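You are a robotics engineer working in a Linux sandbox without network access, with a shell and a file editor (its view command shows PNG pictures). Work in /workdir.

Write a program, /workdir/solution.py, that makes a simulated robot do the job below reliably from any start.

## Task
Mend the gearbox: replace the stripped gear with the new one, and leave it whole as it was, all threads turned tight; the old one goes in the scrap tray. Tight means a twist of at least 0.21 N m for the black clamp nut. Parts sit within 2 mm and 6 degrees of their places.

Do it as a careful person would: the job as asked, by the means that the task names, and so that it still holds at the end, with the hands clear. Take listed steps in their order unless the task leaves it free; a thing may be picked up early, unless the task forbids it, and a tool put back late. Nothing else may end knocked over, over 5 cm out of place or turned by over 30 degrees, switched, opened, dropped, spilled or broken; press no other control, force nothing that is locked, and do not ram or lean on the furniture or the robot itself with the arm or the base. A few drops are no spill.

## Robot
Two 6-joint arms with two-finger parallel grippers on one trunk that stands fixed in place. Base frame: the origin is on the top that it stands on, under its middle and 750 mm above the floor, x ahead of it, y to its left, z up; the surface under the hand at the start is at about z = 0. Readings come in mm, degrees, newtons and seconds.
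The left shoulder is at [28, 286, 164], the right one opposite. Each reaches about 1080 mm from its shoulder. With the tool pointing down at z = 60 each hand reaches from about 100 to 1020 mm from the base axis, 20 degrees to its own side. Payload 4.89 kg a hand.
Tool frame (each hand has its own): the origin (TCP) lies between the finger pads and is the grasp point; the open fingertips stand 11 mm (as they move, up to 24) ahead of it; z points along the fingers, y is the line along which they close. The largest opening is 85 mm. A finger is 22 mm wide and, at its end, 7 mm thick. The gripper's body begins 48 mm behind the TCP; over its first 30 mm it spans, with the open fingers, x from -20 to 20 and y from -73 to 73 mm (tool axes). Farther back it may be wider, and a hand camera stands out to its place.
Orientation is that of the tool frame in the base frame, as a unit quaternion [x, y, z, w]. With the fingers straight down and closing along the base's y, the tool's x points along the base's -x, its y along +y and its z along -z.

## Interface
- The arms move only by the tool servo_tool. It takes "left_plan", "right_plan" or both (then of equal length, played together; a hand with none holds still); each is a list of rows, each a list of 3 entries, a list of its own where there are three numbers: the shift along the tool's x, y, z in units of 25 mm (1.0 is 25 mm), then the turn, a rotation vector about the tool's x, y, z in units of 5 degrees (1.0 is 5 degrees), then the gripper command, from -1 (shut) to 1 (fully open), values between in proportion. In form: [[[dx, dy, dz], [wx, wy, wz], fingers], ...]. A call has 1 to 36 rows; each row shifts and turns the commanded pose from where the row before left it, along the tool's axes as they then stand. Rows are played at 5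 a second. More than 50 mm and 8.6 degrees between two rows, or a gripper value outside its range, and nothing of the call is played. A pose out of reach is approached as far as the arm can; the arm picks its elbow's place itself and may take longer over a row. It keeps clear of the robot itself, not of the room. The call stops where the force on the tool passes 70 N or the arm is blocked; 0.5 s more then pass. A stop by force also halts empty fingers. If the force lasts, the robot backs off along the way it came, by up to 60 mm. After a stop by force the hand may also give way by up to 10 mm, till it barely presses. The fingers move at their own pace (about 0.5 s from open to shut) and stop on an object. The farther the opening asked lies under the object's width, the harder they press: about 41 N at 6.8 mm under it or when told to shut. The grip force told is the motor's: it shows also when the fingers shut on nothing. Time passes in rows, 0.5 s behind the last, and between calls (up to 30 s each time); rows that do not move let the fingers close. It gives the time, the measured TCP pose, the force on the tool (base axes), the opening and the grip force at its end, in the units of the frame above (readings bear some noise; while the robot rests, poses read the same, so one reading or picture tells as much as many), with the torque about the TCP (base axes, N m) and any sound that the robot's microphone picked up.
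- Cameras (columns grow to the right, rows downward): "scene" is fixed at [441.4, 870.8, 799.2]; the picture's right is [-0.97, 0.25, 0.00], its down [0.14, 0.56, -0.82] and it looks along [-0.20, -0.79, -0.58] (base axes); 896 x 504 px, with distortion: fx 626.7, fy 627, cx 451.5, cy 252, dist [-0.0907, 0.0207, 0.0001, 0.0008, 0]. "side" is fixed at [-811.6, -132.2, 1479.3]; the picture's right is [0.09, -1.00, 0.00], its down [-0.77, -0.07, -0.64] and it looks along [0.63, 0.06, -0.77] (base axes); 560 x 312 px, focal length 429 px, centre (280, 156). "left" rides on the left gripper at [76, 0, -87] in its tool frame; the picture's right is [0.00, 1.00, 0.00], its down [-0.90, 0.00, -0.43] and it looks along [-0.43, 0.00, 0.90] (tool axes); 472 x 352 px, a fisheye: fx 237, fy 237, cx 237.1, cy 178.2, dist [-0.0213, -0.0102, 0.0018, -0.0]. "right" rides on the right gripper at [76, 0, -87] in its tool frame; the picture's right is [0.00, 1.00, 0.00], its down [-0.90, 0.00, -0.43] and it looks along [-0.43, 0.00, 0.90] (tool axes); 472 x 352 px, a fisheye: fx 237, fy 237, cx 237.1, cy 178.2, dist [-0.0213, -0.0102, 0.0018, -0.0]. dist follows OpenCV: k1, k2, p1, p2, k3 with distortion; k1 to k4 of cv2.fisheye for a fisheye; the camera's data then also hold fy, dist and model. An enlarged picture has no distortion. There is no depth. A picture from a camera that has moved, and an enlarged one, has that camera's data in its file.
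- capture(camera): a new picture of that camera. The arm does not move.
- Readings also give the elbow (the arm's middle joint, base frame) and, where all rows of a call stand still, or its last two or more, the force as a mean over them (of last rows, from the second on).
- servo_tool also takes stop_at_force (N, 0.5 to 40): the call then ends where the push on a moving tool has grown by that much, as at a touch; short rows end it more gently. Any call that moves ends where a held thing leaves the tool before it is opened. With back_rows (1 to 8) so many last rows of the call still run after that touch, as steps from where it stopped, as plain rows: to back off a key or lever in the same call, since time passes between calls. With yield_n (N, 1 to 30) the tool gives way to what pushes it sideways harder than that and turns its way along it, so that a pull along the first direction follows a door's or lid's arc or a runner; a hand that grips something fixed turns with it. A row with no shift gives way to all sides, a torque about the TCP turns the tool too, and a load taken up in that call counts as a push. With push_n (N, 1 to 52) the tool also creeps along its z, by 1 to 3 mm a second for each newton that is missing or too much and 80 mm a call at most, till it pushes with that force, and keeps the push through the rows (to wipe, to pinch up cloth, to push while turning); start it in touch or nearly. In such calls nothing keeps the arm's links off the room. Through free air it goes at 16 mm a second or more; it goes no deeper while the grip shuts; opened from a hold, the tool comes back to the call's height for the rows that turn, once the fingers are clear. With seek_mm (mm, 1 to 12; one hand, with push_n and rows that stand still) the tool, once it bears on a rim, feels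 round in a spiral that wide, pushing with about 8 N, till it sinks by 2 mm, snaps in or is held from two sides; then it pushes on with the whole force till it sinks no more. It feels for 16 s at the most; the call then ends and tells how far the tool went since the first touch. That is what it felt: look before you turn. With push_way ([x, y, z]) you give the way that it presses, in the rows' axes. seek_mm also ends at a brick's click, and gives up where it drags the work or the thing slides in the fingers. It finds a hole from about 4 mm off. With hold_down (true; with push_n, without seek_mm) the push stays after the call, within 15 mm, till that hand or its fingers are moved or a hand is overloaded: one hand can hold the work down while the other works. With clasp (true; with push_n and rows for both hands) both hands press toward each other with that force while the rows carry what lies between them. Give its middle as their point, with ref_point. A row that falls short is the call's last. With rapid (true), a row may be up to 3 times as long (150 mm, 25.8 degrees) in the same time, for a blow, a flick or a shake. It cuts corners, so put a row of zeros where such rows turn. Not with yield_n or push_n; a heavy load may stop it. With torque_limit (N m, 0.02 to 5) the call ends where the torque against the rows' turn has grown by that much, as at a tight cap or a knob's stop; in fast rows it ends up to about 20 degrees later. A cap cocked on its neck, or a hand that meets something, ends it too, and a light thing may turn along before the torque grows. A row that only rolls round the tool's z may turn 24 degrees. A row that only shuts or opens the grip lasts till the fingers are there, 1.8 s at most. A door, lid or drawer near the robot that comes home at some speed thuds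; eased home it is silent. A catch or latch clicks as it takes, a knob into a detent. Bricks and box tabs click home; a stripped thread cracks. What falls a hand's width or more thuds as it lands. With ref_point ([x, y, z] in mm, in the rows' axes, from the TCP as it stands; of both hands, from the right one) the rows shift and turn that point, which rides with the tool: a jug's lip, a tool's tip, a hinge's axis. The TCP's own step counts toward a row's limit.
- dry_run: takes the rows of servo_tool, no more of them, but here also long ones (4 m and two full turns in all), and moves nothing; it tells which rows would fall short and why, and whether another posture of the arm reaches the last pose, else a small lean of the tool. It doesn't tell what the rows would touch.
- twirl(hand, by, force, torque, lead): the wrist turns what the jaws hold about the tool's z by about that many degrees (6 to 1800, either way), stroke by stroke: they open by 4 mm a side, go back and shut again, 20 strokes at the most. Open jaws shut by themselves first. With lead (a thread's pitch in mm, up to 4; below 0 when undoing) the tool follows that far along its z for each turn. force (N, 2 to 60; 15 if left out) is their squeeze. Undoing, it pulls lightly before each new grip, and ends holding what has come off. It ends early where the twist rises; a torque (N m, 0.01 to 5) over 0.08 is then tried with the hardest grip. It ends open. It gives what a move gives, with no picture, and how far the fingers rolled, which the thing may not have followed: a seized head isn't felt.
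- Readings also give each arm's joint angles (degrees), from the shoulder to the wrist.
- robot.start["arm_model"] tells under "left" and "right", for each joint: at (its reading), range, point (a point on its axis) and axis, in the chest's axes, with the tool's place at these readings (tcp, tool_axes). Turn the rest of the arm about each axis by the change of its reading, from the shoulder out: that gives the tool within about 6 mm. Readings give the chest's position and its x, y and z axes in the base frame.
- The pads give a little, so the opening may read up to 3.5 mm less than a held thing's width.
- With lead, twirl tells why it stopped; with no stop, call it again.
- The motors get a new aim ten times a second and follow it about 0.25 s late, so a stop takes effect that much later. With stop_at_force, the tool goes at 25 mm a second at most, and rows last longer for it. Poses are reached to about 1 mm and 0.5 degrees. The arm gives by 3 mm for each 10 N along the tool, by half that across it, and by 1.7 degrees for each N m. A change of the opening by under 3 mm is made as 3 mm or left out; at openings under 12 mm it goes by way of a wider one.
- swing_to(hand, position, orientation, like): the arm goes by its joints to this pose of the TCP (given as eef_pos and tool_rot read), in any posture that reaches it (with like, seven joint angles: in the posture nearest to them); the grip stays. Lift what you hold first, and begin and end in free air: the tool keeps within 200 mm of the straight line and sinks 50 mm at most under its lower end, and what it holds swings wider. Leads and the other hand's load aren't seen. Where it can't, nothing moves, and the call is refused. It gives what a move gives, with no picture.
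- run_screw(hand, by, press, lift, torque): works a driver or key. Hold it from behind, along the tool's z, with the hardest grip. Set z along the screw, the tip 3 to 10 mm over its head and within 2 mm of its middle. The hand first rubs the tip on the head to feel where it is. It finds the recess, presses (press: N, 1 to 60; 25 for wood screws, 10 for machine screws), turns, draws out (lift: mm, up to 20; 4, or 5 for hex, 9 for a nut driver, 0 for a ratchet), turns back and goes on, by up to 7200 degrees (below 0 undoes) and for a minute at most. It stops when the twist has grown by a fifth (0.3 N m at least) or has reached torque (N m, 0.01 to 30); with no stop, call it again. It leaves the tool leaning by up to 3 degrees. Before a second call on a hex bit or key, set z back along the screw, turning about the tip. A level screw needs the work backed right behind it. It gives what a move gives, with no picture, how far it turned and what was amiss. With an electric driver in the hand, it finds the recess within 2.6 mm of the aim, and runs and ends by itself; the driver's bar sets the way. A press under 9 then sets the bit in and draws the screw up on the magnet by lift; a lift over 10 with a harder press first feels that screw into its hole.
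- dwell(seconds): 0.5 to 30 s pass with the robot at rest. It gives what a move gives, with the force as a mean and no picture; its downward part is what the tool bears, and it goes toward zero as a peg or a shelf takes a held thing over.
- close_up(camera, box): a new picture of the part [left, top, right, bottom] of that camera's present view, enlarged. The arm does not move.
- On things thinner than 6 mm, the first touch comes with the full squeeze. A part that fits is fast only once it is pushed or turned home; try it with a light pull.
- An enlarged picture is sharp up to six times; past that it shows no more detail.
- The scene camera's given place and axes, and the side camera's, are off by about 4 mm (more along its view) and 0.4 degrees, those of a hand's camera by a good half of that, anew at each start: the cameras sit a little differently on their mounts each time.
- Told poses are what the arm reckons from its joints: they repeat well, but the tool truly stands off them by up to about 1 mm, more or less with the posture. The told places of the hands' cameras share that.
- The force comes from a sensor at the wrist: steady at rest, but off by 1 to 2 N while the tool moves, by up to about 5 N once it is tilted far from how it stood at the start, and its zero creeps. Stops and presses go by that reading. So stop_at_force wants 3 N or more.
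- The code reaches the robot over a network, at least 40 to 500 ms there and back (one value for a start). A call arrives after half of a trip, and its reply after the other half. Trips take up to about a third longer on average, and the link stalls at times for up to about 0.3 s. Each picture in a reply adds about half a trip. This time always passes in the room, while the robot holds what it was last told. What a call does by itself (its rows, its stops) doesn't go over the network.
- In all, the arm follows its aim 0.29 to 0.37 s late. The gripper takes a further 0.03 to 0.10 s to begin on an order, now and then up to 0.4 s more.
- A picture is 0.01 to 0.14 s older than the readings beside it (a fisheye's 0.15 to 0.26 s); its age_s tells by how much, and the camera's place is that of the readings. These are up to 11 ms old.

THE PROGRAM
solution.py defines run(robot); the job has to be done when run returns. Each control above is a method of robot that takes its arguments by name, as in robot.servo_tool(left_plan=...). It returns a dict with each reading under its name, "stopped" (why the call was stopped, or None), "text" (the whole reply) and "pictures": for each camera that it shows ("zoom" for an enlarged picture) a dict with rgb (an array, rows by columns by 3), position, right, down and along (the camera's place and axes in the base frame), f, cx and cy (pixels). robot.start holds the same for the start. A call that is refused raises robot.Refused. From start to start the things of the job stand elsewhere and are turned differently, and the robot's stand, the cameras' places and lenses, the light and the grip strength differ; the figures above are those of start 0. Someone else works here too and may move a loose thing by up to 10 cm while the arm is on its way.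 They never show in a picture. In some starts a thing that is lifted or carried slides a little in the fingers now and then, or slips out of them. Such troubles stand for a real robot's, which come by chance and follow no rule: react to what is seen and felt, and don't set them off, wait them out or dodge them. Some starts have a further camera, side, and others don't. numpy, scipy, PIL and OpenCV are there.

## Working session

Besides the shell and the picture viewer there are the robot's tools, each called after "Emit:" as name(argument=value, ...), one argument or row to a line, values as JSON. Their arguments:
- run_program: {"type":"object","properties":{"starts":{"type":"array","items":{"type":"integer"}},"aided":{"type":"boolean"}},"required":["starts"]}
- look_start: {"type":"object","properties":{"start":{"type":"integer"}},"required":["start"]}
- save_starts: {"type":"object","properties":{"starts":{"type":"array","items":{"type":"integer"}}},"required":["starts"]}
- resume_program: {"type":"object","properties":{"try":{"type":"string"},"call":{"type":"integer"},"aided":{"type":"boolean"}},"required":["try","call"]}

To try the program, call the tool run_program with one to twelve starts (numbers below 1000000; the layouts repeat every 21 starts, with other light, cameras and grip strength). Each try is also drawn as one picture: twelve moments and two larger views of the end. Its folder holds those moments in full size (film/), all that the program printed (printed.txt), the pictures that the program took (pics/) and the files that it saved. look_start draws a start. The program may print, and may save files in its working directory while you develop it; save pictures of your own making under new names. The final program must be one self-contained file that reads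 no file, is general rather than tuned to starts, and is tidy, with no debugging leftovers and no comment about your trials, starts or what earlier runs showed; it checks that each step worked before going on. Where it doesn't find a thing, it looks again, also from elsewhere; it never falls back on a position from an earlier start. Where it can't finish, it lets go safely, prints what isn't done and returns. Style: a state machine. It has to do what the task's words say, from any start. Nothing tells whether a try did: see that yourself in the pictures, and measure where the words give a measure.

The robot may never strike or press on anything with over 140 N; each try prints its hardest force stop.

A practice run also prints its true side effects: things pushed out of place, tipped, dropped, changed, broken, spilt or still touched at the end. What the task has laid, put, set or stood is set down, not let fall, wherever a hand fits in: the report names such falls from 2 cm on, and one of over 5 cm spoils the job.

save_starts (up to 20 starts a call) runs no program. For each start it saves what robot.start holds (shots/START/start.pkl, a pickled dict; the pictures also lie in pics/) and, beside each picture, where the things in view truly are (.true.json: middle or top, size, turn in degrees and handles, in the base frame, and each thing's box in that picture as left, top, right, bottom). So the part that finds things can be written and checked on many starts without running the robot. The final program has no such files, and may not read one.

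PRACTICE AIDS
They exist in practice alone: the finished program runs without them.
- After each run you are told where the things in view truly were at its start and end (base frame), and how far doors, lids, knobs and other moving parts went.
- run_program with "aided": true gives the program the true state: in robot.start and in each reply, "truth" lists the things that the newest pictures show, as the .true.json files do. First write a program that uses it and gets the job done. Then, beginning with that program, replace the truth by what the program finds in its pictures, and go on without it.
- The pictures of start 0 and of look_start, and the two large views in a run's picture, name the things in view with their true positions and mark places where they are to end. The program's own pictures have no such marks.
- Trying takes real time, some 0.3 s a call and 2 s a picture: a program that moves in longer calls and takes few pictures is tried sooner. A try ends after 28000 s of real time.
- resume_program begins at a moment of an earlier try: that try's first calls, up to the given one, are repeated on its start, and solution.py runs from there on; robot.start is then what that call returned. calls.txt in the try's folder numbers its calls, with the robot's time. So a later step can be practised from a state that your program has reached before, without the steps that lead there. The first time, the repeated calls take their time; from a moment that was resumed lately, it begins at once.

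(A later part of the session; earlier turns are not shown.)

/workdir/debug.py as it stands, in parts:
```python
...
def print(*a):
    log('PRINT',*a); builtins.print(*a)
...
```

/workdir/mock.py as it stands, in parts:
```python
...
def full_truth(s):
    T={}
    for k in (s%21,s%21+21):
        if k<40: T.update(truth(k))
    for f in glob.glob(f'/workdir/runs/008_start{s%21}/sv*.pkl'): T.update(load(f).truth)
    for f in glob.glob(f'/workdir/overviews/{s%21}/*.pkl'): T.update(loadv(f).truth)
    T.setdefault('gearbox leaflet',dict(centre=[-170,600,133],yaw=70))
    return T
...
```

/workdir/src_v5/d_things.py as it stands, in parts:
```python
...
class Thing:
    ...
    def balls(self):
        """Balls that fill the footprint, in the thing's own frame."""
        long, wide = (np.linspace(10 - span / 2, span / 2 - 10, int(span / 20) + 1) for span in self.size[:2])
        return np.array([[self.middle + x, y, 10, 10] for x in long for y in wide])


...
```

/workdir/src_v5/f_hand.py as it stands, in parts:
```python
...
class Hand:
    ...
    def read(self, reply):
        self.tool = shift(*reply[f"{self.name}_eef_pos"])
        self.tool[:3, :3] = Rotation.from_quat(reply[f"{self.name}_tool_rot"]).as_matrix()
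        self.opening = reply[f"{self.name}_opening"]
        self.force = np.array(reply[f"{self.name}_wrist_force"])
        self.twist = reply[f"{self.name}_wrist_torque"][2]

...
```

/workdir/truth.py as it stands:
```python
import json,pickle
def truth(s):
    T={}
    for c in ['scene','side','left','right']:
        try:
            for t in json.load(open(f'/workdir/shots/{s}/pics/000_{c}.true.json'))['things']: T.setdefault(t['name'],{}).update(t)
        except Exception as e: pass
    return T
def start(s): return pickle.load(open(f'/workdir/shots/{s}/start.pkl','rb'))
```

```bash
cd /workdir && cat mock.py && cat dev.py && cat src/e_arm.py
```

```text
"""kinematic mock: perception replaced by truth; checks planning in all layouts"""
import sys,os
from dev import *
from truth import truth,start
import json
def full_truth(s):
    T={}
    for k in (s%21,s%21+21):
        if k<40: T.update(truth(k))
    for f in glob.glob(f'/workdir/runs/008_start{s%21}/sv*.pkl'): T.update(load(f).truth)
    for f in glob.glob(f'/workdir/overviews/{s%21}/*.pkl'): T.update(loadv(f).truth)
    T.setdefault('gearbox leaflet',dict(centre=[-170,600,133],yaw=70))
    return T
class Mock:
    class Refused(Exception): pass
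    def __init__(s,n):
        s.start=start(n); s.T=full_truth(n); s.t=0; s.n=0; s.pose={}; s.op={}; s.minleaf=1e9; s.mins={}
        for h in ('left','right'):
            T=shift(*s.start[h+'_eef_pos']); T[:3,:3]=Rotation.from_quat(s.start[h+'_tool_rot']).as_matrix(); s.pose[h]=T; s.op[h]=85
        s.thread=2100; s.on=True
        L=s.T['gearbox leaflet']; s.leaf=upright([*L['centre'][:2],0],L['yaw'])
        if carried(inverse(s.leaf),s.T['gearbox case']['centre'])[1]>0: s.leaf=s.leaf@turn(z=180)
        s.leafpts=carried(s.leaf,[[x,-96+t*140,t*265] for x in np.linspace(-210,210,30) for t in np.linspace(0,1,22)])
    def dry_run(s,**k): s.t+=.3; return {'text':'ok'}
    def servo_tool(s,**k):
        h='left' if 'left_plan' in k else 'right'; rows=k[h+'_plan']; assert 1<=len(rows)<=36; stop=None; m=s.m
        hand=[x for x in m.hands if x.name==h][0]; tw=0
        for d,w,g in rows:
            assert length(np.array(d))*25<=50 and (length(np.array(w))*5<=8.6 or (abs(w[2])*5<=24 and abs(w[0])+abs(w[1])<1e-5)),(d,w); assert -1<=g<=1
            new=s.pose[h]@shift(*np.array(d)*25)@turn(*np.array(w)*5)
            s.op[h]=max((g+1)*42.5,m.part.width if m.part and hand is m.hand else 0); s.t+=.2
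            if hand.load is m.bench.nut and g==-1 and s.on:
                s.thread+=w[2]*5; tw=max(0,s.thread-2090)*.013
                if 'torque_limit' in k and tw>.12: stop='torque'
                if 'stop_at_force' in k and d[2]<0:
                    if s.thread>0: stop="row's line"; break
                    s.on=False
            if hand.load and 'stop_at_force' in k and new[2,3]<s.pose[h][2,3]:
                isn=hand.load is m.bench.nut and m.goal=='case'
                if (new@hand.hold)[2,3]<m.target[2,3]+6*isn-1:
                    if isn: s.on=True; s.thread=1
                    stop="row's line"; break
            s.pose[h]=new
            if hand.load and hand.load.place=='hand': s.__dict__.setdefault('trail',[]).append((hand.load.name,(new@hand.hold)@shift(hand.load.middle)))
            P=Posture(hand.side,new[None]); B=np.hstack([P.whole,riding(new[None],hand.tips())])
            o=m.planner.other(hand); B0=B.copy(); B[:,4:15,3]-=21
            for n,v in (('leaf',gap(B,np.c_[s.leafpts,np.zeros(len(s.leafpts))])[0]),('other',gap(B0,o.body())[0]),('own',gap(P.end,P.root)[0]),('mast',gap(B,MAST)[0]),('slack',P.slack[0])): s.mins[n]=min(s.mins.get(n,1e9),round(v))
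            if os.environ.get('LEAF'):
                gl=np.array([gap(B[:,i:i+1],np.c_[s.leafpts,np.zeros(len(s.leafpts))])[0] for i in range(B.shape[1])]) if gap(B,np.c_[s.leafpts,np.zeros(len(s.leafpts))])[0]<float(os.environ['LEAF']) else None
                if gl is not None:
                    import traceback; i=gl.argmin(); print('LEAF',h,round(gl[i]),BALLS[i],B[0,i].round(),'room',m.room.gaps(B)[0,i].round(),ps(new),[f.name for f in traceback.extract_stack()[3:-1]])
            if stop: break
        s.t+=.8; s.n+=1
        o={'stopped':stop,'text':'','time':s.t}
        for h in s.pose: o.update({h+'_eef_pos':s.pose[h][:3,3],h+'_tool_rot':Rotation.from_matrix(s.pose[h][:3,:3]).as_quat(),h+'_opening':s.op[h],h+'_wrist_force':[0,0,0],h+'_wrist_torque':[0,0,tw],h+'_finger_force':33})
        return o
def go(n,verbose=False):
    r=Mock(n); m=r.m=Mender(r); T=r.T; b=m.bench; E=m.eyes
    P=lambda k,z=0,c='centre':upright([*T[k][c][:2],z],T[k]['yaw'])
    def overlook(hand):
        if getattr(r,'done',0): return
        r.done=1; fs=glob.glob(f'/workdir/overviews/{n%21}/*.pkl')
        if fs:
            for f in fs: m.room.add(loadv(f))
        else:
            R=m.room; loc=carried(inverse(r.leaf),R.floor); occ=(abs(loc[...,0])<215)&(abs(loc[...,1])<100)
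            occ|=(R.floor[...,0]>(330 if n%21==12 else 620))
            R.seen_free[:]=R.seen_free|~occ[...,None]
            for s in (1,-1,0): R.seen_free[length(R.floor-[60*abs(s),420*s,0])<85,0]=False
    E.overlook=overlook
    globals()['red_tray']=sys.modules['dev'].red_tray=lambda *a:P('gears scrap',0,'top')
    E.guesses=lambda t:[P('gearbox case') if t is b.case else P('new gear')]
    def find(t,g,tries=3):
        for hand in E.vantages(g[:3,3]+t.size[2]/2*UP): E.note(t,g); return True
    E.find=find
    def cal(h,t): m.planner.roll_range(h,h.aim); h.calibrated=True; r.t+=12; return True
    E.calibrate=cal
    for k in dir(E):
        if k.startswith('sight') or k.startswith('confirm'): setattr(E,k,lambda *a,**k:True)
    E.sight=lambda h,p:h.calibrated or cal(h,p)
    for h in m.hands: h.look=lambda:None
    tv=m.planner.travel
    def travel(h,g):
        try: tv(h,g)
        except Trouble:
            if os.environ.get('WHY'): why(m.planner,h,g); sys.exit()
            raise
    m.planner.travel=travel
    out=[]; rel=m.release
    def release():
        out.append('%s:%s%s>%s'%(m.part.name[:3],m.hand.name[0],'%.0f'%(180-tilt_of(m.hand.aim)) if tilt_of(m.hand.aim)<175 else '',m.goal[0] if m.goal!='table' else '(%d,%d)'%tuple(m.target[:2,3]))); return rel()
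    m.release=release
    m.leave_off=lambda:None
    t=time.time(); m.run()
    R=m.room; H=((R.distances<0)*R.cells[...,2]+10*(R.distances<0)).max(2)
    im=np.dstack([H*0.85,(R.bare>0)*np.clip(60+R.bare,0,120),H*0.85]).astype(np.uint8)
    for th in (b.case,b.scrap,b.spares): im[th.level_distance(R.floor)<0]=(0,160,255) if th is b.case else 170
    im=cv2.resize(im,None,fx=3,fy=3,interpolation=0)
    for name,p in r.trail: cv2.circle(im,tuple(((p[:2,3]-R.floor[0,0,:2])*.3+1)[::-1].astype(int).tolist()),{'cov':14,'cla':5}.get(name[:3],10) if p[2,3]<3 else 2,{'cov':(255,255,0),'cla':(255,255,255),'out':(0,80,255)}.get(name[:3],(0,220,220)),1)
    cv2.imwrite('v/lay%d.png'%n,im[90:300,60:540]); out.append('H%d'%max(p[2,3] for k,p in r.trail if k=='cover'))
    print(n,'OK' if m.nut_twist else 'FAIL','t%.0f n%d cpu%.0f'%(r.t,r.n,time.time()-t),m.room.back,*r.mins.values(),' '.join(out),flush=True)
if __name__=='__main__':
    for n in map(int,sys.argv[1:]): go(n)
import glob,pickle,sys,os,time
for _f in sorted(glob.glob('/workdir/src/*.py')): exec(compile(open(_f).read(),_f,'exec'))
from mont import mont
np.set_printoptions(suppress=True,linewidth=200,precision=2)
def load(f,err=np.eye(4),h=None):
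    P=pickle.load(open(f,'rb')); st=P['state']
    h=h or min(('left','right'),key=lambda h:np.linalg.norm(np.array(st[h+'_eef_pos'])-P['position']))
    T=shift(*st[h+'_eef_pos']); T[:3,:3]=Rotation.from_quat(st[h+'_tool_rot']).as_matrix()
    v=View(P,err,T,st[h+'_opening']); v.hand=h; v.truth={t['name']:t for t in P.get('truth') or []}; return v
def draw(v,items,k=2,crop=None):
    im=cv2.resize(np.ascontiguousarray((255*(v.rgb[...,::-1]/255.)**0.7).astype(np.uint8)),None,fx=k,fy=k,interpolation=cv2.INTER_CUBIC)
    for o,pose in items:
        o=placed(pose,o); X=o[facing(v.eye,o),0]; s=v.sees(X)
        for u,ok in zip(v.project(X),s):
            if np.abs(u).max()<3000: cv2.circle(im,tuple((((u+.5)*k-.5)*16).astype(int).tolist()),14,(0,255,0) if ok else (0,0,255),-1,cv2.LINE_AA,4)
    return im
def ps(T): return '(%.2f %.2f %.2f) yaw %.2f tilt %.2f'%(*T[:3,3],yaw_of(T),tilt_of(T))
def loadv(f):
    d=pickle.load(open(f,'rb')); v=View(d['data'],d['err'],d['tool'],d['opening']); v.d=d; v.truth=d['truth']; return v
BALLS=['foot']*3+['sh']*1+['up']*11+['el']*2+['fore']*10+['w1']*4+['w2']*4+['w3']*4+['body']*3+['cam']*2+['kn']*5+['f']*8+['load']*99
def why(pl,hand,goal,most=24):
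    print('from',ps(hand.aim),hand.posture().roll,'to',ps(goal),hand.posture(goal).roll)
    other=pl.other(hand).body()
    for track in itertools.islice(pl.ways(hand,goal),most):
        fine=np.array([hand.aim]+[pose for a, b in zip([hand.aim, *track], track) for pose in between(a, b, 16)])
        firm,loose,balls=pl.margins(hand,fine,hand.tips()); P=Posture(hand.side,fine)
        sh=np.minimum(12, loose[[0, -1]].min(0) - 3) - loose; i,j=np.unravel_index(sh.argmax(),sh.shape)
        print(len(track),'z%d'%fine[:,2,3].max(),'firm %.0f (%.0f %.0f) slack %.0f mast %.0f other %.0f short %.0f'%(firm.min(),firm[0],firm[-1],P.slack.min(),gap(balls,MAST).min(),gap(balls,other).min(),sh.max()),BALLS[j+15],balls[i,j+15,:3].round())
import json
def loadp(f,err=np.eye(4),opening=85,ref='runs/027_start228/v043.pkl'):
    d=json.load(open(f+'.json')); d['rgb']=cv2.imread(f+'.png')[...,::-1].copy()
    v=View(d,err,np.eye(4),opening); r=loadv(ref)
    v.tool=v.told@inverse(r.told)@r.tool; return v
# ---------------------------------------------------------------------------------------------- the arm's shape
# Bodies are sets of balls: arrays whose last axis holds x, y, z and the radius.

UPPER_ARM, FOREARM, WRIST, ROLL_LIMIT = 425.0, 392.0, 242.0, 170.0


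def pointing_down(point, yaw=0.0, lean=0.0):
    """A tool pose whose camera looks along yaw; a lean tips the fingers toward the camera's side."""
    return upright(point, yaw) @ turn(y=180 + lean)


def shoulder_of(side):
    return np.array([60.0, 420.0 * side, 164.0])


def rod(start, end, radius, count):
    centres = np.linspace(start, end, count, axis=-2)
    return np.concatenate([centres, np.full_like(centres[..., :1], radius)], -1)


def riding(tools, balls):
    """Balls that are fixed in the tool frame, at each of several tool poses."""
    centres = np.einsum("nij,kj->nki", tools[:, :3, :3], balls[:, :3]) + tools[:, None, :3, 3]
    return np.dstack([centres, np.broadcast_to(balls[:, 3], centres.shape[:2])])


def gap(a, b):
    squares = ((a[..., :, None, :3] - b[..., None, :, :3]) ** 2).sum(-1)
    return (np.sqrt(squares) - a[..., :, None, 3] - b[..., None, :, 3]).min((-2, -1))


MAST = np.vstack([rod([0, 0, 0], [0, 0, 30], 45, 2), rod([-70, 0, 90], [25, 0, 90], 30, 5),
                  rod([0, 0, 100], [-148, 0, 700], 22, 30)])
GRIPPER = np.vstack([rod([0, 0, -140], [0, 0, -90], 43, 3), rod([55, 0, -99], [80, 0, -99], 19, 2),
                     rod([0, -50, -62], [0, 50, -62], 21, 5)])


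class Posture:
    """Where an arm's links are at each of several tool poses."""

    def __init__(self, side, tools):
        shoulder, axis = shoulder_of(side), tools[:, :3, 2]
        wrist = tools[:, :3, 3] - WRIST * axis
        away = wrist - shoulder
        radius = length(away[:, :2])
        self.swing = np.degrees(np.arctan2(away[:, 1], away[:, 0]) + side * np.arcsin(134 / np.maximum(radius, 134)))
        out = heading(self.swing)
        inward = side * np.cross(out, UP)
        link = unit((axis * out).sum(1)[:, None] * UP - axis[:, 2:] * out)
        bend = wrist - 100 * link
        ahead, above = ((bend - shoulder) * out).sum(1), (bend - shoulder)[:, 2]
        span = np.hypot(ahead, above)
        cosine = (UPPER_ARM ** 2 + span ** 2 - FOREARM ** 2) / (2 * UPPER_ARM * span)
        slope = (np.arctan2(ahead, above) - np.arccos(np.clip(cosine, -1, 1)))[:, None]
        elbow = shoulder + UPPER_ARM * (np.sin(slope) * out + np.cos(slope) * UP)
        self.roll = np.degrees(np.arctan2((link * tools[:, :3, 1]).sum(1), -(link * tools[:, :3, 0]).sum(1)))
        self.slack = np.min([UPPER_ARM + FOREARM - 8 - span, radius - 165, 5 * (ROLL_LIMIT - np.abs(self.roll)),
                             300 * (0.92 - np.abs((axis * inward).sum(1)))], 0)
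        base = np.broadcast_to(shoulder, out.shape)
        self.root = np.hstack([rod(base - 110 * UP, base, 72, 3),
                               rod(base + 138 * inward, elbow + 148 * inward, 81, 12)])
        self.middle = np.hstack([rod(elbow + 7 * inward, elbow + 70 * inward, 70, 2),
                                 rod(elbow + 7 * inward, bend - 127 * inward, 55, 10),
                                 rod(bend - 140 * inward, bend - 20 * inward, 50, 4)])
        self.end = np.hstack([rod(bend - 25 * link, bend + 100 * link, 46, 4),
                              rod(wrist - 20 * axis, wrist + 100 * axis, 44, 4), riding(tools, GRIPPER)])
        self.whole = np.hstack([self.root, self.middle, self.end])
```

```bash
cd /workdir && cat src/h_eyes.py
```

```text
# ---------------------------------------------------------------------------------------------- finding things

ON_SHAFT, LEVEL = (0.5, 0.5, 0, 0, 0, 2), (2, 2, 0, 0, 0, 2)
IN_FINGERS, ANYHOW = (1, 1, 0.5, 0.5, 0.5, 2), (4, 4, 4, 15, 15, 3)
SURE = 0.33


def sweep(span, outline, step):
    """Turns that cover a span finely enough for a search with this step."""
    count = int(np.radians(span) * length(outline[:, 0, :2]).max() / (1.6 * step)) + 1
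    count = 7 * (count // 7 + 1) if count > 3 else count
    return (np.arange(count) - (count - 1) / 2) * span / count


def locate(view, outline, guess, half, span, leeway=LEVEL):
    """Finds an outline within `half` of a guess and within a span of turns; gives how well it agrees, and its pose."""
    step = max(0.45, 1.1 / view.scale(guess[:3, 3]), half / 150, span * length(outline[:, 0]).max() / 24000)
    pose = search([view], outline, guess, half, step, sweep(span, outline, step))[0][1]
    pose = fit([view], outline, pose, leeway)
    return agreement(view, outline, pose), pose


def best_of(results):
    return max(results, key=lambda result: result[0])


def locate_in_depth(view, outline, guess, half, span):
    """Like locate, for a camera whose place along its view is not well known."""
    step = length(view.eye - carried(guess, outline[:, 0].mean(0))) / 70
    heights = np.linspace(-12, 12, int(24 / step) + 2)
    return best_of(locate(view, outline, raised(guess, z), half, span, (2, 2, step, 0, 0, 2)) for z in heights)


def polish(views, part, pose):
    """Fits a part to several views; gives the weight of the evidence, the agreement and the pose."""
    outline = part.all_round
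    for reach, reaches in ((4, (1.5, 1.5, 1) if part.toothed else (4, 3, 2)), (2, (1, 1, 0.7, 0.5))):
        pose, agreeing = triangulate(screened(views, part.screens(pose)), outline, pose, reach)
        pose = fit(screened(agreeing, part.screens(pose)), outline, pose, ANYHOW, reaches)
    views = screened(agreeing, part.screens(pose))
    shares = np.array([agreement(view, outline, pose) for view in views])
    return shares @ np.sqrt([len(visible(view, outline, pose)) for view in views]), shares.mean(), pose


def refine(views, part, guess):
    """Like polish, from a rough pose whose turn about the part's axis is not known."""
    pose = guess if part.toothed else fit(views, part.rims, guess, ANYHOW, (3, 2, 2))
    if part.period:
        squareness = [view.sees(pose[:3, 3]) * abs(unit(view.eye - pose[:3, 3]) @ pose[:3, 2]) for view in views]
        view = views[np.argmax(squareness)]
        pose = locate(view, part.all_round, pose, 4, part.period, ANYHOW)[1]
    return polish(views, part, pose)


def lookalikes(part, pose):
    """Poses that are easily taken for this one: turned over about its widest face, or tipped another way."""
    face = max(part.discs)[1]
    axes = [pose[:3, 2], -pose[:3, 2], *directions(2 if part.period else 16)]
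    return [shift(*carried(pose, face * UP)) @ tipping(UP, axis) @ shift(z=-z) for axis in axes for z in (0, face)]


def likely_poses(views, part, expected, centre, half, step):
    """Tries an expected pose and those that a hunt through a box yields, then the lookalikes of the best."""
    found = [polish(views, part, expected)]
    guesses = hunt(views, part.rims, part.toothed, centre, half, step)
    for count in (3, 1, 0):
        found = sorted(found + [refine(views, part, guess) for guess in guesses], key=lambda entry: -entry[0])
        guesses = [guess for _, _, pose in found[:count] for guess in lookalikes(part, pose)]
    return found


def red_area(view, points):
    """Marks the red points of a grid; a dull red, as of a reflection, does not count."""
    r, g, b = np.moveaxis(view.sample(view.tone, points), -1, 0)
    red = (r - g > 0.45) & (g - b < 0.3 * (r - g)) & view.sees(points)
    return red & (r - g > 0.6 * np.median((r - g)[red])) if red.any() else red


def red_tray(views, centre, half):
    """The pose of the largest red area, if a gear fits into it."""
    points = grid([*centre[:2], 10], half, 3)
    red = ndimage.binary_fill_holes(np.any([red_area(view, points) for view in views], 0))
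    depth = 3 * ndimage.distance_transform_edt(red)
    if depth.max() < 45:
        return None
    areas = ndimage.label(depth > 30)[0]
    (x, y), (long, wide), angle = cv2.minAreaRect(points[areas == areas.flat[depth.argmax()], :2].astype(np.float32))
    return upright([x, y, 0], angle + 90 * (wide > long))


class Eyes:
    """Keeps the bench up to date from the hand cameras' pictures."""

    def __init__(self, bench, room, planner):
        self.bench, self.room, self.planner = bench, room, planner
        self.overviews = []

    def overlook(self, hand):
        self.overviews.append(hand.look())
        self.room.add(self.overviews[-1])

    def guesses(self, thing):
        """The likeliest poses of the gearbox or of the spares tray in the overviews."""
        middle, half = shift(x=300), (300, 820)
        if thing is self.bench.case:
            found = search(self.overviews, self.bench.case_sketch(), middle, half, 3, np.arange(0, 360, 4), 3)
            return [pose for _, pose in found]

        def is_light(pose):
            points = grid(pose[:3, 3], 30, 10)
            return any(view.sample(view.tone, points).mean() > np.median(view.tone[table_in(view)])
                       for view in self.overviews if view.sees(points).all())

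        outline = np.vstack([thing.outline, circle(29, 10)])
        found = search(self.overviews, outline, middle, half, 3, np.arange(0, 180, 3), 8)
        return sorted((pose for _, pose in found), key=lambda pose: not is_light(pose))

    def vantages(self, point, slant=0.0):
        """Takes a hand to look down on a point from high above, each time from another side."""
        views = list(itertools.product(range(0, 360, 30), (15, 0, -15)))
        tools = np.array([pointing_down(point, yaw, lean) @ shift(14, 0, -300) for yaw, lean in views])
        leans, taken = np.array([0.6 * abs(15 - lean - slant) for _, lean in views]), []
        for _ in range(5):
            options = []
            for hand in self.planner.hands:
                costs = self.planner.costs(hand, tools[:, None], hand.tips(), travelling=True) + leans
                costs += self.planner.effort(hand, hand.aim, tools) + 4 * slant * (not hand.calibrated)
                costs += sum(60 * np.maximum(tools[:, :3, 0] @ side, 0) for side in taken)
                options.append((-costs.min(), hand, tools[costs.argmin()]))
            merit, hand, tool = best_of(options)
            if merit == -np.inf or len(taken) == 3:
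                return
            self.planner.make_way(hand, [tool])
            if self.planner.gets_to(hand, tool):
                taken.append(tool[:3, 0])
                yield hand

    def find(self, thing, guess, tries=3):
        """Looks from high above for a thing that stands upright around a guessed pose. Tells whether it is there."""
        point = guess[:3, 3] + thing.size[2] / 2 * UP
        for hand in itertools.islice(self.vantages(point), tries):
            if thing is self.bench.scrap:
                pose = red_tray([hand.look()], point, 240)
                if pose is not None:
                    thing.pose = pose
                    return True
                continue
            view = hand.look_at(point, 170)
            if thing is self.bench.case:
                found = search([view], self.bench.case_sketch(), guess, 130, 2, np.arange(0, 360, 3))[0][1]
                outline = self.bench.case_outline(with_gears=False)
            else:
                outline, step = thing.outline, 2.0 if thing is self.bench.cover else 0.8
                found = search([view], outline, guess, 135, step, sweep(thing.period, outline, step))[0][1]
            view = hand.look_at(carried(found, outline[:, 0].mean(0)), thing.size[0] / 2 + 15)
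            share, pose = locate_in_depth(view, outline, found, 8, thing.play)
            pose = raised(pose, guess[2, 3] - pose[2, 3])
            if share > SURE and not self.is_another(thing, pose):
                self.note(thing, pose)
                return True
        return False

    def is_another(self, thing, pose):
        """Tells whether what was taken for a thing at this pose is one of the known parts."""
        if thing not in self.bench.parts or thing is self.bench.cover:
            return False
        others = [part for part in self.bench.parts if part is not thing and part in self.bench.standing()]
        return any(length(part.centre(part.pose) - thing.centre(pose)) < 11 for part in others)

    def sightings(self, part, guess, centre, half, step):
        """Looks into a box from three sides. Gives the agreement and the pose of what may be the part, best first."""
        reach = min(1.2 * half[0] + part.size[0] / 2, 200)
        views = [hand.look_at(centre, reach) for hand in self.vantages(centre, slant=25)]
        distinct = []
        for _, share, pose in likely_poses(views, part, guess, centre, half, step) if views else []:
            possible = carried(pose, part.all_round[:, 0])[:, 2].min() > -5 and not self.is_another(part, pose)
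            if possible and all(apart(pose, other) > 25 for _, other in distinct):
                distinct.append((share, pose))
        return distinct

    def seek(self, part, point):
        """Looks for a part that lies anyhow around a point, or has fallen onto its seat. Tells whether it is there."""
        seat = self.bench.seats(part)[0]
        for _, guess in self.sightings(part, seat, np.array([*point[:2], 52]), (150, 150, 54), 3.0)[:3]:
            for share, pose in self.sightings(part, guess, part.centre(guess), (24, 24, 24), 1.5)[:1]:
                if share > part.least_likeness:
                    part.pose = pose
                    return True
        return False

    def note(self, thing, pose):
        if thing is self.bench.case:
            self.bench.move_case(pose)
        else:
            thing.pose = pose

    def calibrate(self, hand, thing):
        """Works out how the camera sits on its hand, from a thing seen at several angles of the wrist."""
        is_case = thing is self.bench.case
        outline = self.bench.case_outline(with_gears=False) if is_case else thing.outline
        home, views, poses = hand.aim, [], []
        low, high = self.planner.roll_range(hand, home)
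        present = hand.posture().roll[0]
        middle = np.clip(present, low + 110, high - 110) if high - low > 220 else (low + high) / 2
        for roll in np.clip(middle + np.array([-110, 0, 110]) * (1 if present < middle else -1), low, high):
            hand.roll(roll - hand.posture().roll[0])
            hand.follow([hand.aim])
            views.append(hand.look_at(carried(thing.pose, outline[:, 0].mean(0)), thing.size[0] / 2 + 12))
            share, pose = locate_in_depth(views[-1], outline, thing.pose, 14, thing.play)
            poses.append(pose)
            if share < 0.8 * SURE:
                raise Missing(thing)
        hand.roll(present - hand.posture().roll[0])
        hand.follow([home])
        terms = np.vstack([np.hstack([np.eye(3)[:, :2], -view.pose[:3, :3]]) for view in views])
        seen = np.concatenate([pose[:3, 3] - thing.pose[2, 3] * UP for pose in poses])
        solution, misfit = np.linalg.lstsq(terms, seen, rcond=None)[:2]
        if misfit.sum() > 6:
            raise Missing(thing)
        for view in views:
            view.pose = view.pose @ shift(*solution[2:])
        self.note(thing, upright([*solution[:2], thing.pose[2, 3]], yaw_of(poses[1])))
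        for view in views:
            view.screens = self.bench.screens()
        if is_case:
            self.read_gears(views[1])
            outline = self.bench.case_outline()
        pose, error = fit(views, outline, thing.pose, LEVEL, mount_leeway=(1.5, 1.5, 1.5, 0.25, 0.25, 0.25))
        self.note(thing, pose)
        hand.mount_error, hand.calibrated = hand.mount_error @ shift(*solution[2:]) @ error, True

    def read_gears(self, view):
        """Notes how the gears in the case are turned. One of them at least has to show on its shaft."""
        shares = []
        for part in self.bench.inside():
            if part.toothed:
                still = locate(view, part.outline, part.pose, 1.5, 0, ON_SHAFT)
                turned = locate(view, part.outline, part.pose, 1.5, part.period, ON_SHAFT)
                share, pose = turned if turned[0] > still[0] + 0.05 else still
                shares.append(share)
                if share > 0.6 * SURE:
                    part.pose = upright(part.pose[:3, 3], yaw_of(pose))
        if max(shares) < SURE:
            raise Missing(self.bench.case)

    def sight_case(self, hand):
        """Measures the gearbox from close by: roughly by its rim, then finely by the gears in it."""
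        bench, case = self.bench, self.bench.case
        view = hand.look_at(carried(case.pose, [-8, 0, 76]), 88)
        share, pose = locate(view, bench.case_outline(with_gears=False), case.pose, 14, 16)
        if share < 0.6 * SURE:
            raise Missing(case)
        bench.move_case(pose)
        view.screens += bench.screens()
        bench.move_case(best_of([(SURE, pose), locate(view, bench.case_outline(), pose, 5, 0)])[1])
        self.read_gears(view)
        bench.move_case(fit([view], bench.case_outline(), case.pose, LEVEL))

    def sight(self, hand, part):
        """Measures a part that stands under the hand."""
        bench, inside = self.bench, part.place == "case"
        if not hand.calibrated:
            self.calibrate(hand, bench.case if inside else part)
        if inside:
            self.sight_case(hand)
        view = hand.look_at(carried(part.pose, [part.middle / 2, 0, part.size[2] / 2]), min(part.size[0] / 2 + 18, 85))
        view.screens = bench.screens()
        floors = (0, bench.TRAY_FLOOR) if part.toothed and not inside else (part.pose[2, 3],)
        guesses = [raised(part.pose, floor - part.pose[2, 3]) for floor in floors]
        share, pose = best_of(locate(view, part.outline, guess, 3 if inside else 15, part.play) for guess in guesses)
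        if share > SURE:
            part.pose = pose
        if share <= SURE or (inside and not bench.is_seated(part)):
            raise Missing(part)

    def sight_load(self, hand):
        """Measures how a part sits in the fingers, in which it may have slid or tipped. Gives the angle of tipping."""
        part, expected = hand.load, hand.tool @ hand.hold
        view = hand.look_at(part.centre(expected), min(part.size[0] / 2 + 14, 80))
        view.screens = []
        outline = part.outline if hand.hold[2, 2] < -0.9 else part.all_round
        share, pose = locate(view, outline, expected, 4, min(part.period, 10), IN_FINGERS)
        found = [(SURE, expected), (share + 0.1 * (share > SURE), pose)]
        for angle in (0, 9, -9, 18, -18):
            tipped = hand.tool @ shift(z=PINCH) @ turn(y=angle) @ shift(z=-PINCH) @ hand.hold
            found += [locate(view, outline, tipped @ shift(z=-down), 8, min(part.period, 20), ANYHOW)
                      for down in np.arange(0, part.size[2] - part.bite, 3)]
            share, pose = best_of(found)
            if share > 1.4 * SURE:
                break
        hand.hold = inverse(hand.tool) @ pose
        return tilt_of(inverse(expected) @ pose)

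    def sight_scrap_tray(self, hand, target):
        """Makes sure that the tray's floor reaches all round the place for the stripped gear."""
        view, points = hand.look(), grid(target[:3, 3], 110, 2)
        red, seen = red_area(view, points), view.sees(points)
        stray = ndimage.binary_opening(~ndimage.binary_fill_holes(red | ~seen), iterations=2)
        distance = length(points - target[:3, 3])
        if distance[stray].min(initial=70) < max(42, distance[red].min(initial=70) + 5):
            raise Missing(self.bench.scrap)
```

```bash
cd /workdir && export OMP_NUM_THREADS=1 && (WHY=1 timeout 300 python3 mock.py 12 2>&1 | tail -40) && python3 - <<'E'
import sys; sys.path.insert(0,'/workdir')
from mock import *
T=full_truth(12)
for k,v in T.items(): print(k, v.get('centre',v.get('top')), v.get('yaw'), v.get('size'))
E
```

```text
30 z260 firm -82 (156 9) slack -82 mast -76 other 110 short 100 el [-52.  23. 267.]
30 z260 firm -147 (156 9) slack -147 mast 126 other 118 short 132 el [-254.  706.  235.]
40 z260 firm -35 (156 9) slack 149 mast 181 other 118 short 86 load [512. 488. 221.]
44 z260 firm -35 (156 9) slack 149 mast 182 other 118 short 86 load [563. 537. 221.]
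30 z330 firm -127 (156 9) slack -127 mast -89 other 110 short 58 el [-232.  147.  308.]
32 z330 firm -82 (156 9) slack -82 mast -75 other 110 short 50 el [ 13.  20. 317.]
32 z330 firm -147 (156 9) slack -147 mast 124 other 110 short 79 el [-246.  697.  288.]
42 z330 firm -35 (156 9) slack 149 mast 169 other 110 short 16 load [512. 488. 291.]
46 z330 firm -35 (156 9) slack 149 mast 182 other 110 short 20 kn [637. 224. 379.]
34 z420 firm -127 (156 9) slack -127 mast -62 other 103 short 1 cam [-37. 725. 287.]
36 z420 firm -82 (156 9) slack -82 mast -46 other 103 short 1 cam [-37. 725. 287.]
Traceback (most recent call last):
  File "/workdir/mock.py", line 84, in travel
    try: tv(h,g)
         ~~^^^^^
  File "/workdir/src/g_plan.py", line 178, in travel
    raise Trouble(f"the {hand.name} arm found no free way")
dev.Trouble: the left arm found no free way

During handling of the above exception, another exception occurred:

Traceback (most recent call last):
  File "/workdir/mock.py", line 103, in <module>
    for n in map(int,sys.argv[1:]): go(n)
                                    ~~^^^
  File "/workdir/mock.py", line 94, in go
    t=time.time(); m.run()
                   ~~~~~^^
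  File "/workdir/src/i_job.py", line 27, in run
    state = state()
  File "/workdir/src/i_job.py", line 364, in set_down
    self.planner.travel(hand, hovering(self.target @ inverse(hand.hold)))
    ~~~~~~~~~~~~~~~~~~~^^^^^^^^^^^^^^^^^^^^^^^^^^^^^^^^^^^^^^^^^^^^^^^^^^
  File "/workdir/mock.py", line 86, in travel
    if os.environ.get('WHY'): why(m.planner,h,g); sys.exit()
                              ~~~^^^^^^^^^^^^^^^
  File "/workdir/dev.py", line 28, in why
    print(len(track),'z%d'%fine[:,2,3].max(),'firm %.0f (%.0f %.0f) slack %.0f mast %.0f other %.0f short %.0f'%(firm.min(),firm[0],firm[-1],P.slack.min(),gap(balls,MAST).min(),gap(balls,other).min(),sh.max()),BALLS[j+15],balls[i,j+15,:3].round())
                                                                                                                                                                                                                              ~~~~~^^^^^^^^^^^
IndexError: index 73 is out of bounds for axis 1 with size 73
gearbox case [214.0, 450.0, 45.0] 97.0 [170.0, 104.0, 90.0]
brass pinion [221.0, 395.0, 59.0] 97.0 [27.0, 27.0, 10.0]
new gear [93.0, 162.0, 14.0] 84.0 [59.0, 59.0, 20.0]
orange output gear [210.0, 482.0, 82.0] 97.0 [75.0, 75.0, 33.0]
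clear gearbox cover [214.0, 450.0, 84.0] 97.0 [156.0, 92.0, 16.0]
black clamp nut [216.0, 435.0, 93.0] 97.0 [30.0, 30.0, 26.0]
stripped gear [216.0, 435.0, 64.0] 97.0 [59.0, 59.0, 20.0]
gears scrap [88.0, 740.0, 4.0] 112.0 [144.0, 124.0]
gearbox leaflet [-170, 600, 133] 70 None
```

```bash
cd /workdir && export OMP_NUM_THREADS=1 && python3 - <<'E'
import re
s=open('dev.py').read()
s=s.replace("BALLS[j+15],balls[i,j+15,:3].round())","BALLS[j+15],balls[i,min(j+15,balls.shape[1]-1),:3].round(),'swing %.0f..%.0f worst@%.0f'%(P.swing[0],P.swing[-1],P.swing[firm.argmin()]))")
open('dev.py','w').write(s)
E
(WHY=1 timeout 300 python3 mock.py 12 2>&1 | tail -30); cat src/d_things.py | sed -n 1,288p
```

```text
from (290.93 -133.40 152.00) yaw 82.00 tilt 150.00 [49.29] to (81.39 739.19 152.00) yaw -173.00 tilt 150.00 [129.7]
20 z152 firm -127 (156 9) slack -127 mast -89 other 98 short 167 el [483. 448. 200.] swing -45..133 worst@111
20 z152 firm -127 (156 9) slack -127 mast -89 other 98 short 167 el [483. 448. 200.] swing -45..133 worst@111
22 z152 firm -103 (156 9) slack -82 mast -83 other 96 short 164 el [489. 409. 203.] swing -45..133 worst@169
22 z152 firm -147 (156 9) slack -147 mast 115 other 129 short 232 el [-329.  589.  135.] swing -45..133 worst@266
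32 z152 firm -35 (156 9) slack 149 mast 182 other 129 short 193 load [533. 523. 114.] swing -45..133 worst@97
36 z152 firm -35 (156 9) slack 149 mast 182 other 129 short 194 load [563. 537. 113.] swing -45..133 worst@97
26 z200 firm -127 (156 9) slack -127 mast -83 other 102 short 127 el [477. 448. 240.] swing -45..133 worst@111
28 z200 firm -110 (156 9) slack -82 mast -82 other 100 short 125 el [462. 288. 242.] swing -45..133 worst@173
28 z200 firm -147 (156 9) slack -147 mast 125 other 123 short 183 el [-355.  532.  184.] swing -45..133 worst@266
38 z200 firm -35 (156 9) slack 149 mast 182 other 123 short 146 load [512. 488. 161.] swing -45..133 worst@97
42 z200 firm -35 (156 9) slack 149 mast 182 other 123 short 146 load [563. 537. 161.] swing -45..133 worst@97
28 z260 firm -127 (156 9) slack -127 mast -86 other 111 short 107 el [-95.  30. 260.] swing -45..133 worst@111
30 z260 firm -82 (156 9) slack -82 mast -76 other 110 short 100 el [-52.  23. 267.] swing -45..133 worst@128
30 z260 firm -147 (156 9) slack -147 mast 126 other 118 short 132 el [-254.  706.  235.] swing -45..133 worst@266
40 z260 firm -35 (156 9) slack 149 mast 181 other 118 short 86 load [512. 488. 221.] swing -45..133 worst@97
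44 z260 firm -35 (156 9) slack 149 mast 182 other 118 short 86 load [563. 537. 221.] swing -45..133 worst@97
30 z330 firm -127 (156 9) slack -127 mast -89 other 110 short 58 el [-232.  147.  308.] swing -45..133 worst@111
32 z330 firm -82 (156 9) slack -82 mast -75 other 110 short 50 el [ 13.  20. 317.] swing -45..133 worst@128
32 z330 firm -147 (156 9) slack -147 mast 124 other 110 short 79 el [-246.  697.  288.] swing -45..133 worst@266
42 z330 firm -35 (156 9) slack 149 mast 169 other 110 short 16 load [512. 488. 291.] swing -45..133 worst@97
46 z330 firm -35 (156 9) slack 149 mast 182 other 110 short 20 kn [637. 224. 379.] swing -45..133 worst@97
34 z420 firm -127 (156 9) slack -127 mast -62 other 103 short 1 cam [-37. 725. 287.] swing -45..133 worst@111
36 z420 firm -82 (156 9) slack -82 mast -46 other 103 short 1 cam [-37. 725. 287.] swing -45..133 worst@128
36 z420 firm -147 (156 9) slack -147 mast 119 other 103 short 38 load [101. 401. 397.] swing -45..133 worst@266
# ---------------------------------------------------------------------------------------------- things

@dataclass(eq=False)
class Thing:
    """Something on the table. Its box is centred `middle` along x; discs (radius, z) hide what lies behind."""
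    name: str
    size: tuple
    outline: np.ndarray = None
    discs: tuple = ()
    period: float = 360.0
    middle: float = 0.0
    pose: np.ndarray = None

    @property
    def play(self):
        """The span of turns to be searched once the pose is roughly known."""
        return self.period if self.period < 360 else 8.0

    def distance(self, points):
        """How far points lie outside the box; below zero inside."""
        local = carried(inverse(self.pose @ shift(self.middle, 0, self.size[2] / 2)), points)
        beyond = np.abs(local) - np.array(self.size) / 2
        return length(np.maximum(beyond, 0)) + np.minimum(beyond.max(-1), 0)

    def level_distance(self, points):
        return self.distance(np.asarray(points) * [1, 1, 0] + (self.pose[2, 3] + self.size[2] / 2) * UP)

    def balls(self):
        """Balls that fill the footprint, in the thing's own frame."""
        long, wide = (np.linspace(10 - span / 2, span / 2 - 10, int(span / 20) + 1) for span in self.size[:2])
        return np.array([[self.middle + x, y, 10, 10] for x in long for y in wide])


@dataclass(eq=False)
class Grasp:
    """The tool's pose in a part's frame, and how wide the part is between the fingers."""
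    tool: np.ndarray
    width: float
    lean: float


@dataclass(eq=False)
class Part(Thing):
    """A part of the gearbox. The fingers take it where it is `width` across, their tips `bite` over its foot.

    Its place is "case", "table", "scrap" or "hand" when all is well, and "lost" or "askew" when not.
    """
    rims: np.ndarray = None
    underside: np.ndarray = None
    seat: tuple = (0, 0, 0)
    width: float = 0.0
    bite: float = 0.0
    foot_width: float = 0.0
    most_lean: int = 15
    stand_off: float = 60.0
    least_likeness: float = 0.36
    grasp_yaws: tuple = tuple(range(0, 360, 30))
    seat_yaws: tuple = (0, 90, 180, 270)
    place: str = "case"
    relays: int = 0

    @property
    def toothed(self):
        return 0 < self.period < 360

    @property
    def all_round(self):
        return np.vstack([self.outline, self.underside])

    def centre(self, pose):
        return carried(pose, self.size[2] / 2 * UP)

    def screens(self, pose):
        return [(pose @ shift(z=z), radius) for radius, z in self.discs]

    def grasp(self, yaw, lean=0.0):
        """The more the fingers lean, the nearer to their lower corners they take the part."""
        aside = lean / 5
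        tips = (self.bite + (11 - abs(aside)) * np.sin(np.radians(abs(lean)))) * UP
        return Grasp(pointing_down(tips, yaw, lean) @ shift(aside, 0, -fingertip(self.width)), self.width, lean)

    def foot_grasp(self, yaw, lean):
        tips = (5 * np.sin(np.radians(abs(lean))) - 9) * UP
        tool = turn(x=180) @ pointing_down(tips, yaw, lean) @ shift(z=-fingertip(self.foot_width))
        return Grasp(tool, self.foot_width, lean)

    def grasps(self, most_lean):
        """The grasps that come from above, as the part lies now."""
        ways = list(itertools.product(self.grasp_yaws, range(-most_lean, most_lean + 1, 15)))
        grasps = [self.grasp(yaw, lean) for yaw, lean in ways]
        grasps += [self.foot_grasp(yaw, lean) for yaw, lean in ways if self.foot_width]
        return [grasp for grasp in grasps if tilt_of(self.pose @ grasp.tool) > 128]


def wheel_rims(count, top):
    return np.vstack([circle(count, 7), circle(12, top), from_beneath(circle(count, 1))])


def wheel_underside(count):
    lower, upper = (teeth(count, z, 180 / count) for z in (0, 8))
    return np.vstack([from_beneath(np.vstack([lower, circle(4.1, 0)])), from_beside(np.vstack([lower, upper]))])


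def middle_gear(name, place):
    return Part(name, (60, 60, 20.2), np.vstack([teeth(28, 8, 180 / 28), teeth(12, 20.2), circle(4.1, 20.2)]),
                discs=((29, 0), (29, 8), (13, 20.2)), period=90, rims=wheel_rims(28, 20.2),
                underside=wheel_underside(28), seat=(-16, 0, 54.3),
                width=26.6, bite=10.8, foot_width=59.3, grasp_yaws=tuple(range(15, 360, 30)), place=place)


def output_gear():
    return Part("output gear", (76, 76, 33), np.vstack([teeth(36, 8, 5), circle(11.8, 32.5), circle(4.05, 33)]),
                discs=((37, 0), (37, 8), (12, 20), (11, 32.5)), period=10, rims=wheel_rims(36, 33),
                underside=wheel_underside(36), seat=(32, 0, 65),
                width=24, bite=13, foot_width=75.3)


def clear_cover():
    boss = np.vstack([circle(18.8, 15.55), circle(12.2, 16)])
    outline = np.vstack([rectangle(156, 92, 3.7, -32, spacing=4), boss, circle(3.45, 4, -48)])
    ring = from_beneath(np.vstack([circle(18.8, 0), circle(12.2, 0)]))
    underside = np.vstack([from_beneath(rectangle(156, 92, 0.3, -32, spacing=4)), ring])
    return Part("cover", (156, 92, 16), outline, discs=((18.5, 4), (18.5, 15.55)), middle=-32,
                rims=np.vstack([boss, from_beside(circle(19, 4)), ring]), underside=underside, seat=(32, 0, 76),
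                width=38, bite=6, least_likeness=0.52, seat_yaws=(0,))


def clamp_nut():
    top, bottom, foot = circle(14.75, 25), circle(14.85, 14.8), circle(7.3, 0)
    outline = np.vstack([top, from_beside(bottom), circle(3.25, 26)])
    rims = np.vstack([from_beside(foot), from_beneath(np.vstack([circle(14.6, 14.2), foot, circle(4, 0)]))])
    underside = np.vstack([rims, from_beside(circle(14.6, 25.8)), flanks(7.3, 1, 13), flanks(14.9, 15, 25)])
    return Part("clamp nut", (30, 30, 26), outline, discs=((7, 0), (7, 7), (14.5, 14.8), (14.5, 25)), period=0,
                rims=np.vstack([outline, rims, from_beside(top)]), underside=underside, seat=(-16, 0, 80),
                width=30, bite=15, foot_width=15, most_lean=0, stand_off=0, seat_yaws=tuple(range(0, 360, 30)))


class Bench:
    """The things of the job and where they are."""
    TRAY_FLOOR, CASE_FLOOR = 4.0, 54.0

    def __init__(self):
        shafts = np.vstack([circle(3.0, 67.2, -56), circle(2.0, 86.7, -16), circle(3.05, 90.1, 32), circle(9, 65, 32)])
        self.case = Thing("gearbox", (170, 104, 76), np.vstack([shafts, rectangle(147.8, 84.5, 76, corner=6)]))
        self.shafts = Thing("shafts", (56, 8, 92), shafts, middle=8)
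        self.scrap = Thing("scrap tray", (150, 130, 51), rectangle(149, 129, 24))
        self.spares = Thing("spares tray", (150, 130, 41), rectangle(149, 129, 14))
        self.pinion = Part("pinion", (27, 27, 10), teeth(12, 10), ((13, 10),), period=30, seat=(-56, 0, 54.2))
        self.old = middle_gear("stripped gear", "case")
        self.new = middle_gear("new gear", "lost")
        self.output, self.cover, self.nut = output_gear(), clear_cover(), clamp_nut()
        self.parts = [self.pinion, self.old, self.new, self.output, self.cover, self.nut]
        self.case.pose = np.eye(4)
        for part in self.inside():
            part.pose = shift(*part.seat)

    def inside(self):
        return [part for part in self.parts if part.place == "case"]

    def standing(self):
        """The things whose places are known and that no hand holds."""
        parts = [part for part in self.parts if part.place not in ("hand", "lost")]
        return [self.case, self.shafts, self.scrap, self.spares, *parts]

    def move_case(self, pose):
        for part in self.inside():
            part.pose = pose @ inverse(self.case.pose) @ part.pose
        self.case.pose = self.shafts.pose = pose

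    def case_outline(self, with_gears=True):
        parts = [placed(inverse(self.case.pose) @ part.pose, part.outline) for part in self.inside()
                 if with_gears or not part.toothed]
        return np.vstack([self.case.outline, *parts])

    def case_sketch(self):
        """The gearbox as it looks from too far to make out teeth."""
        rounds = [circle(radius, part.seat[2] + z, part.seat[0]) for part in self.inside()
                  for radius, z in part.discs if z > 7]
        return np.vstack([rectangle(155, 91, 77, spacing=4), *rounds])

    def screens(self):
        return [screen for part in self.inside() for screen in part.screens(part.pose)]

    def clutter(self, part):
        """Points on all that the fingers may meet around a part."""
        floor = self.nut.seat[2] if self.cover.place == "case" else self.CASE_FLOOR
        sheets = [grid(part.pose[:3, 3] * [1, 1, 0], 70, 5), carried(self.case.pose, grid(floor * UP, (75, 45), 5))]
        return np.vstack([sheet.reshape(-1, 3) for sheet in sheets]
                         + [carried(thing.pose, thing.outline[:, 0]) for thing in self.standing() if thing is not part])

    def is_seated(self, part):
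        off = inverse(self.case.pose @ shift(*part.seat)) @ part.pose
        return length(off[:3, 3]) < 1.6 and tilt_of(off) < 4 and (part is not self.cover or abs(yaw_of(off)) < 2.5)

    def sort_in(self, part):
        """Works out the place of a part that was found again, and levels its pose where it stands flat."""
        x, y, z = part.pose[:3, 3]
        if self.is_seated(part):
            part.place, z = "case", part.seat[2]
        elif tilt_of(part.pose) * part.size[0] < 150 and z < self.TRAY_FLOOR + 2:
            in_scrap = part is self.old and self.scrap.level_distance([x, y, z]) < -10
            sheets = [self.scrap, self.spares] + [self.cover] * (self.cover.place == "table")
            z = self.TRAY_FLOOR * any(sheet.level_distance([x, y, z]) < 0 for sheet in sheets)
            part.place = "scrap" if in_scrap else "table"
        else:
            part.place = "askew"
            return
        part.pose = upright([x, y, z], yaw_of(part.pose))

    def seats(self, part):
        """The poses in which a part sits in the case, a gear in mesh with the one that drives it."""
        phase = 0.0
        if part in (self.new, self.output):
            driver, count = (self.pinion, 28) if part is self.new else (self.new, 36)
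            phase = -wrap(yaw_of(driver.pose) - yaw_of(self.case.pose), 30) * 12 / count
        return [self.case.pose @ upright(part.seat, phase + yaw) for yaw in part.seat_yaws]


def table_in(view):
    """Marks the bare table in a picture from high above: the largest smooth area of one tint near the stand."""
    def slope(image):
        return np.hypot(cv2.Sobel(image, -1, 1, 0), cv2.Sobel(image, -1, 0, 1)) / 8

    def largest(mask):
        labels = ndimage.label(ndimage.binary_opening(mask, iterations=3))[0]
        near = view.sample(np.pad(labels[1:-1, 1:-1], 1).astype(np.float32), grid([150, 0, 0], (170, 700), 10))
        return labels == 1 + np.bincount(near.astype(int).ravel(), minlength=2)[1:].argmax()

    tone = cv2.GaussianBlur(view.tone, (0, 0), 0.9)
    light = tone.mean(2)
    tint = cv2.GaussianBlur(tone - light[..., None], (0, 0), 1.0)
    grain = np.maximum(140 / np.exp(light), 1)
    table = largest((np.hypot(slope(light), 3 * length(slope(tint)) / grain) < 0.028) & (view.rgb.max(2) > 25))
    table &= (length(tint - np.median(tint[table], 0)) < 0.13) & (light > np.median(light[table]) - 0.75)
    holes = ndimage.label(~largest(table))[0]
    return (holes == 0) | (np.bincount(holes.ravel())[holes] < 100)


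class Room:
    """Where the table is bare and where the air above it is free. What has not been seen free counts as taken."""
    CELL, TALLEST, BEHIND_STAND, SHOULDER_ROOM, WALLS = 10.0, 280.0, -80.0, -120.0, (-190.0, 650.0)

    def __init__(self):
        self.floor = grid([170, 0, 0], (580, 1000), self.CELL)
        self.cells = self.floor[:, :, None] + np.arange(0, self.TALLEST + 100, self.CELL)[:, None] * UP
        self.seen_free = self.cells[..., 2] > self.TALLEST
        self.steepest = np.full(self.floor.shape[:2], np.inf)
        self.open_above = np.zeros(self.floor.shape[:2], bool)
        self.update([])

    def add(self, view):
        table = np.pad(table_in(view)[1:-1, 1:-1], 1).astype(np.float32)
        free = view.sample(table, self.cells.reshape(len(self.cells), -1, 3)).reshape(self.seen_free.shape) > 0.5
        self.seen_free |= free
        slant = np.where(view.sees(self.floor), length((self.floor - view.eye)[..., :2]) / view.eye[2], np.inf)
        self.open_above = np.where(slant < self.steepest, free[..., 0], self.open_above)
        self.steepest = np.minimum(slant, self.steepest)

    def update(self, known):
        """Works out the distances to all that is neither free nor one of the known things."""
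        harmless = np.any([self.open_above] + [thing.level_distance(self.floor) < 30 for thing in known], 0)
        taken = ~self.seen_free & ~harmless[..., None]
        edt = ndimage.distance_transform_edt
        self.distances = self.CELL * np.where(taken, 0.5 - edt(taken), edt(~taken) - 0.5)
        self.bare = self.CELL * (edt(self.seen_free[..., 0] & ~taken.any(2)) - 0.5)
        self.back, self.open_behind = self._back_limits()

    def _back_limits(self):
        """How far back the arms can go, and how far they may safely.

        A stand at the table's edge has the open room behind it. Where the table goes on, unseen things may stand on
        it, and a wall may close it off.
        """
        x, widths = self.floor[:, 0, 0], (self.bare > 0).sum(1)
        edge = x[(x < 0) & (widths <= 0.36 * widths[np.abs(x) < 45].max())].max(initial=x[0]) + self.CELL
        return (edge, self.SHOULDER_ROOM) if edge < self.BEHIND_STAND else (self.WALLS[0], self.WALLS[0])

    def _look_up(self, table, points):
        index = np.moveaxis((points - self.floor[0, 0]) / self.CELL, -1, 0)[:table.ndim]
        return ndimage.map_coordinates(table, index, order=1, mode="nearest")

    def gaps(self, balls):
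        return np.minimum(self._look_up(self.distances, balls[..., :3]), self.WALLS[1] - balls[..., 0]) - balls[..., 3]

    def bare_radius(self, points):
        return self._look_up(self.bare, points)
```

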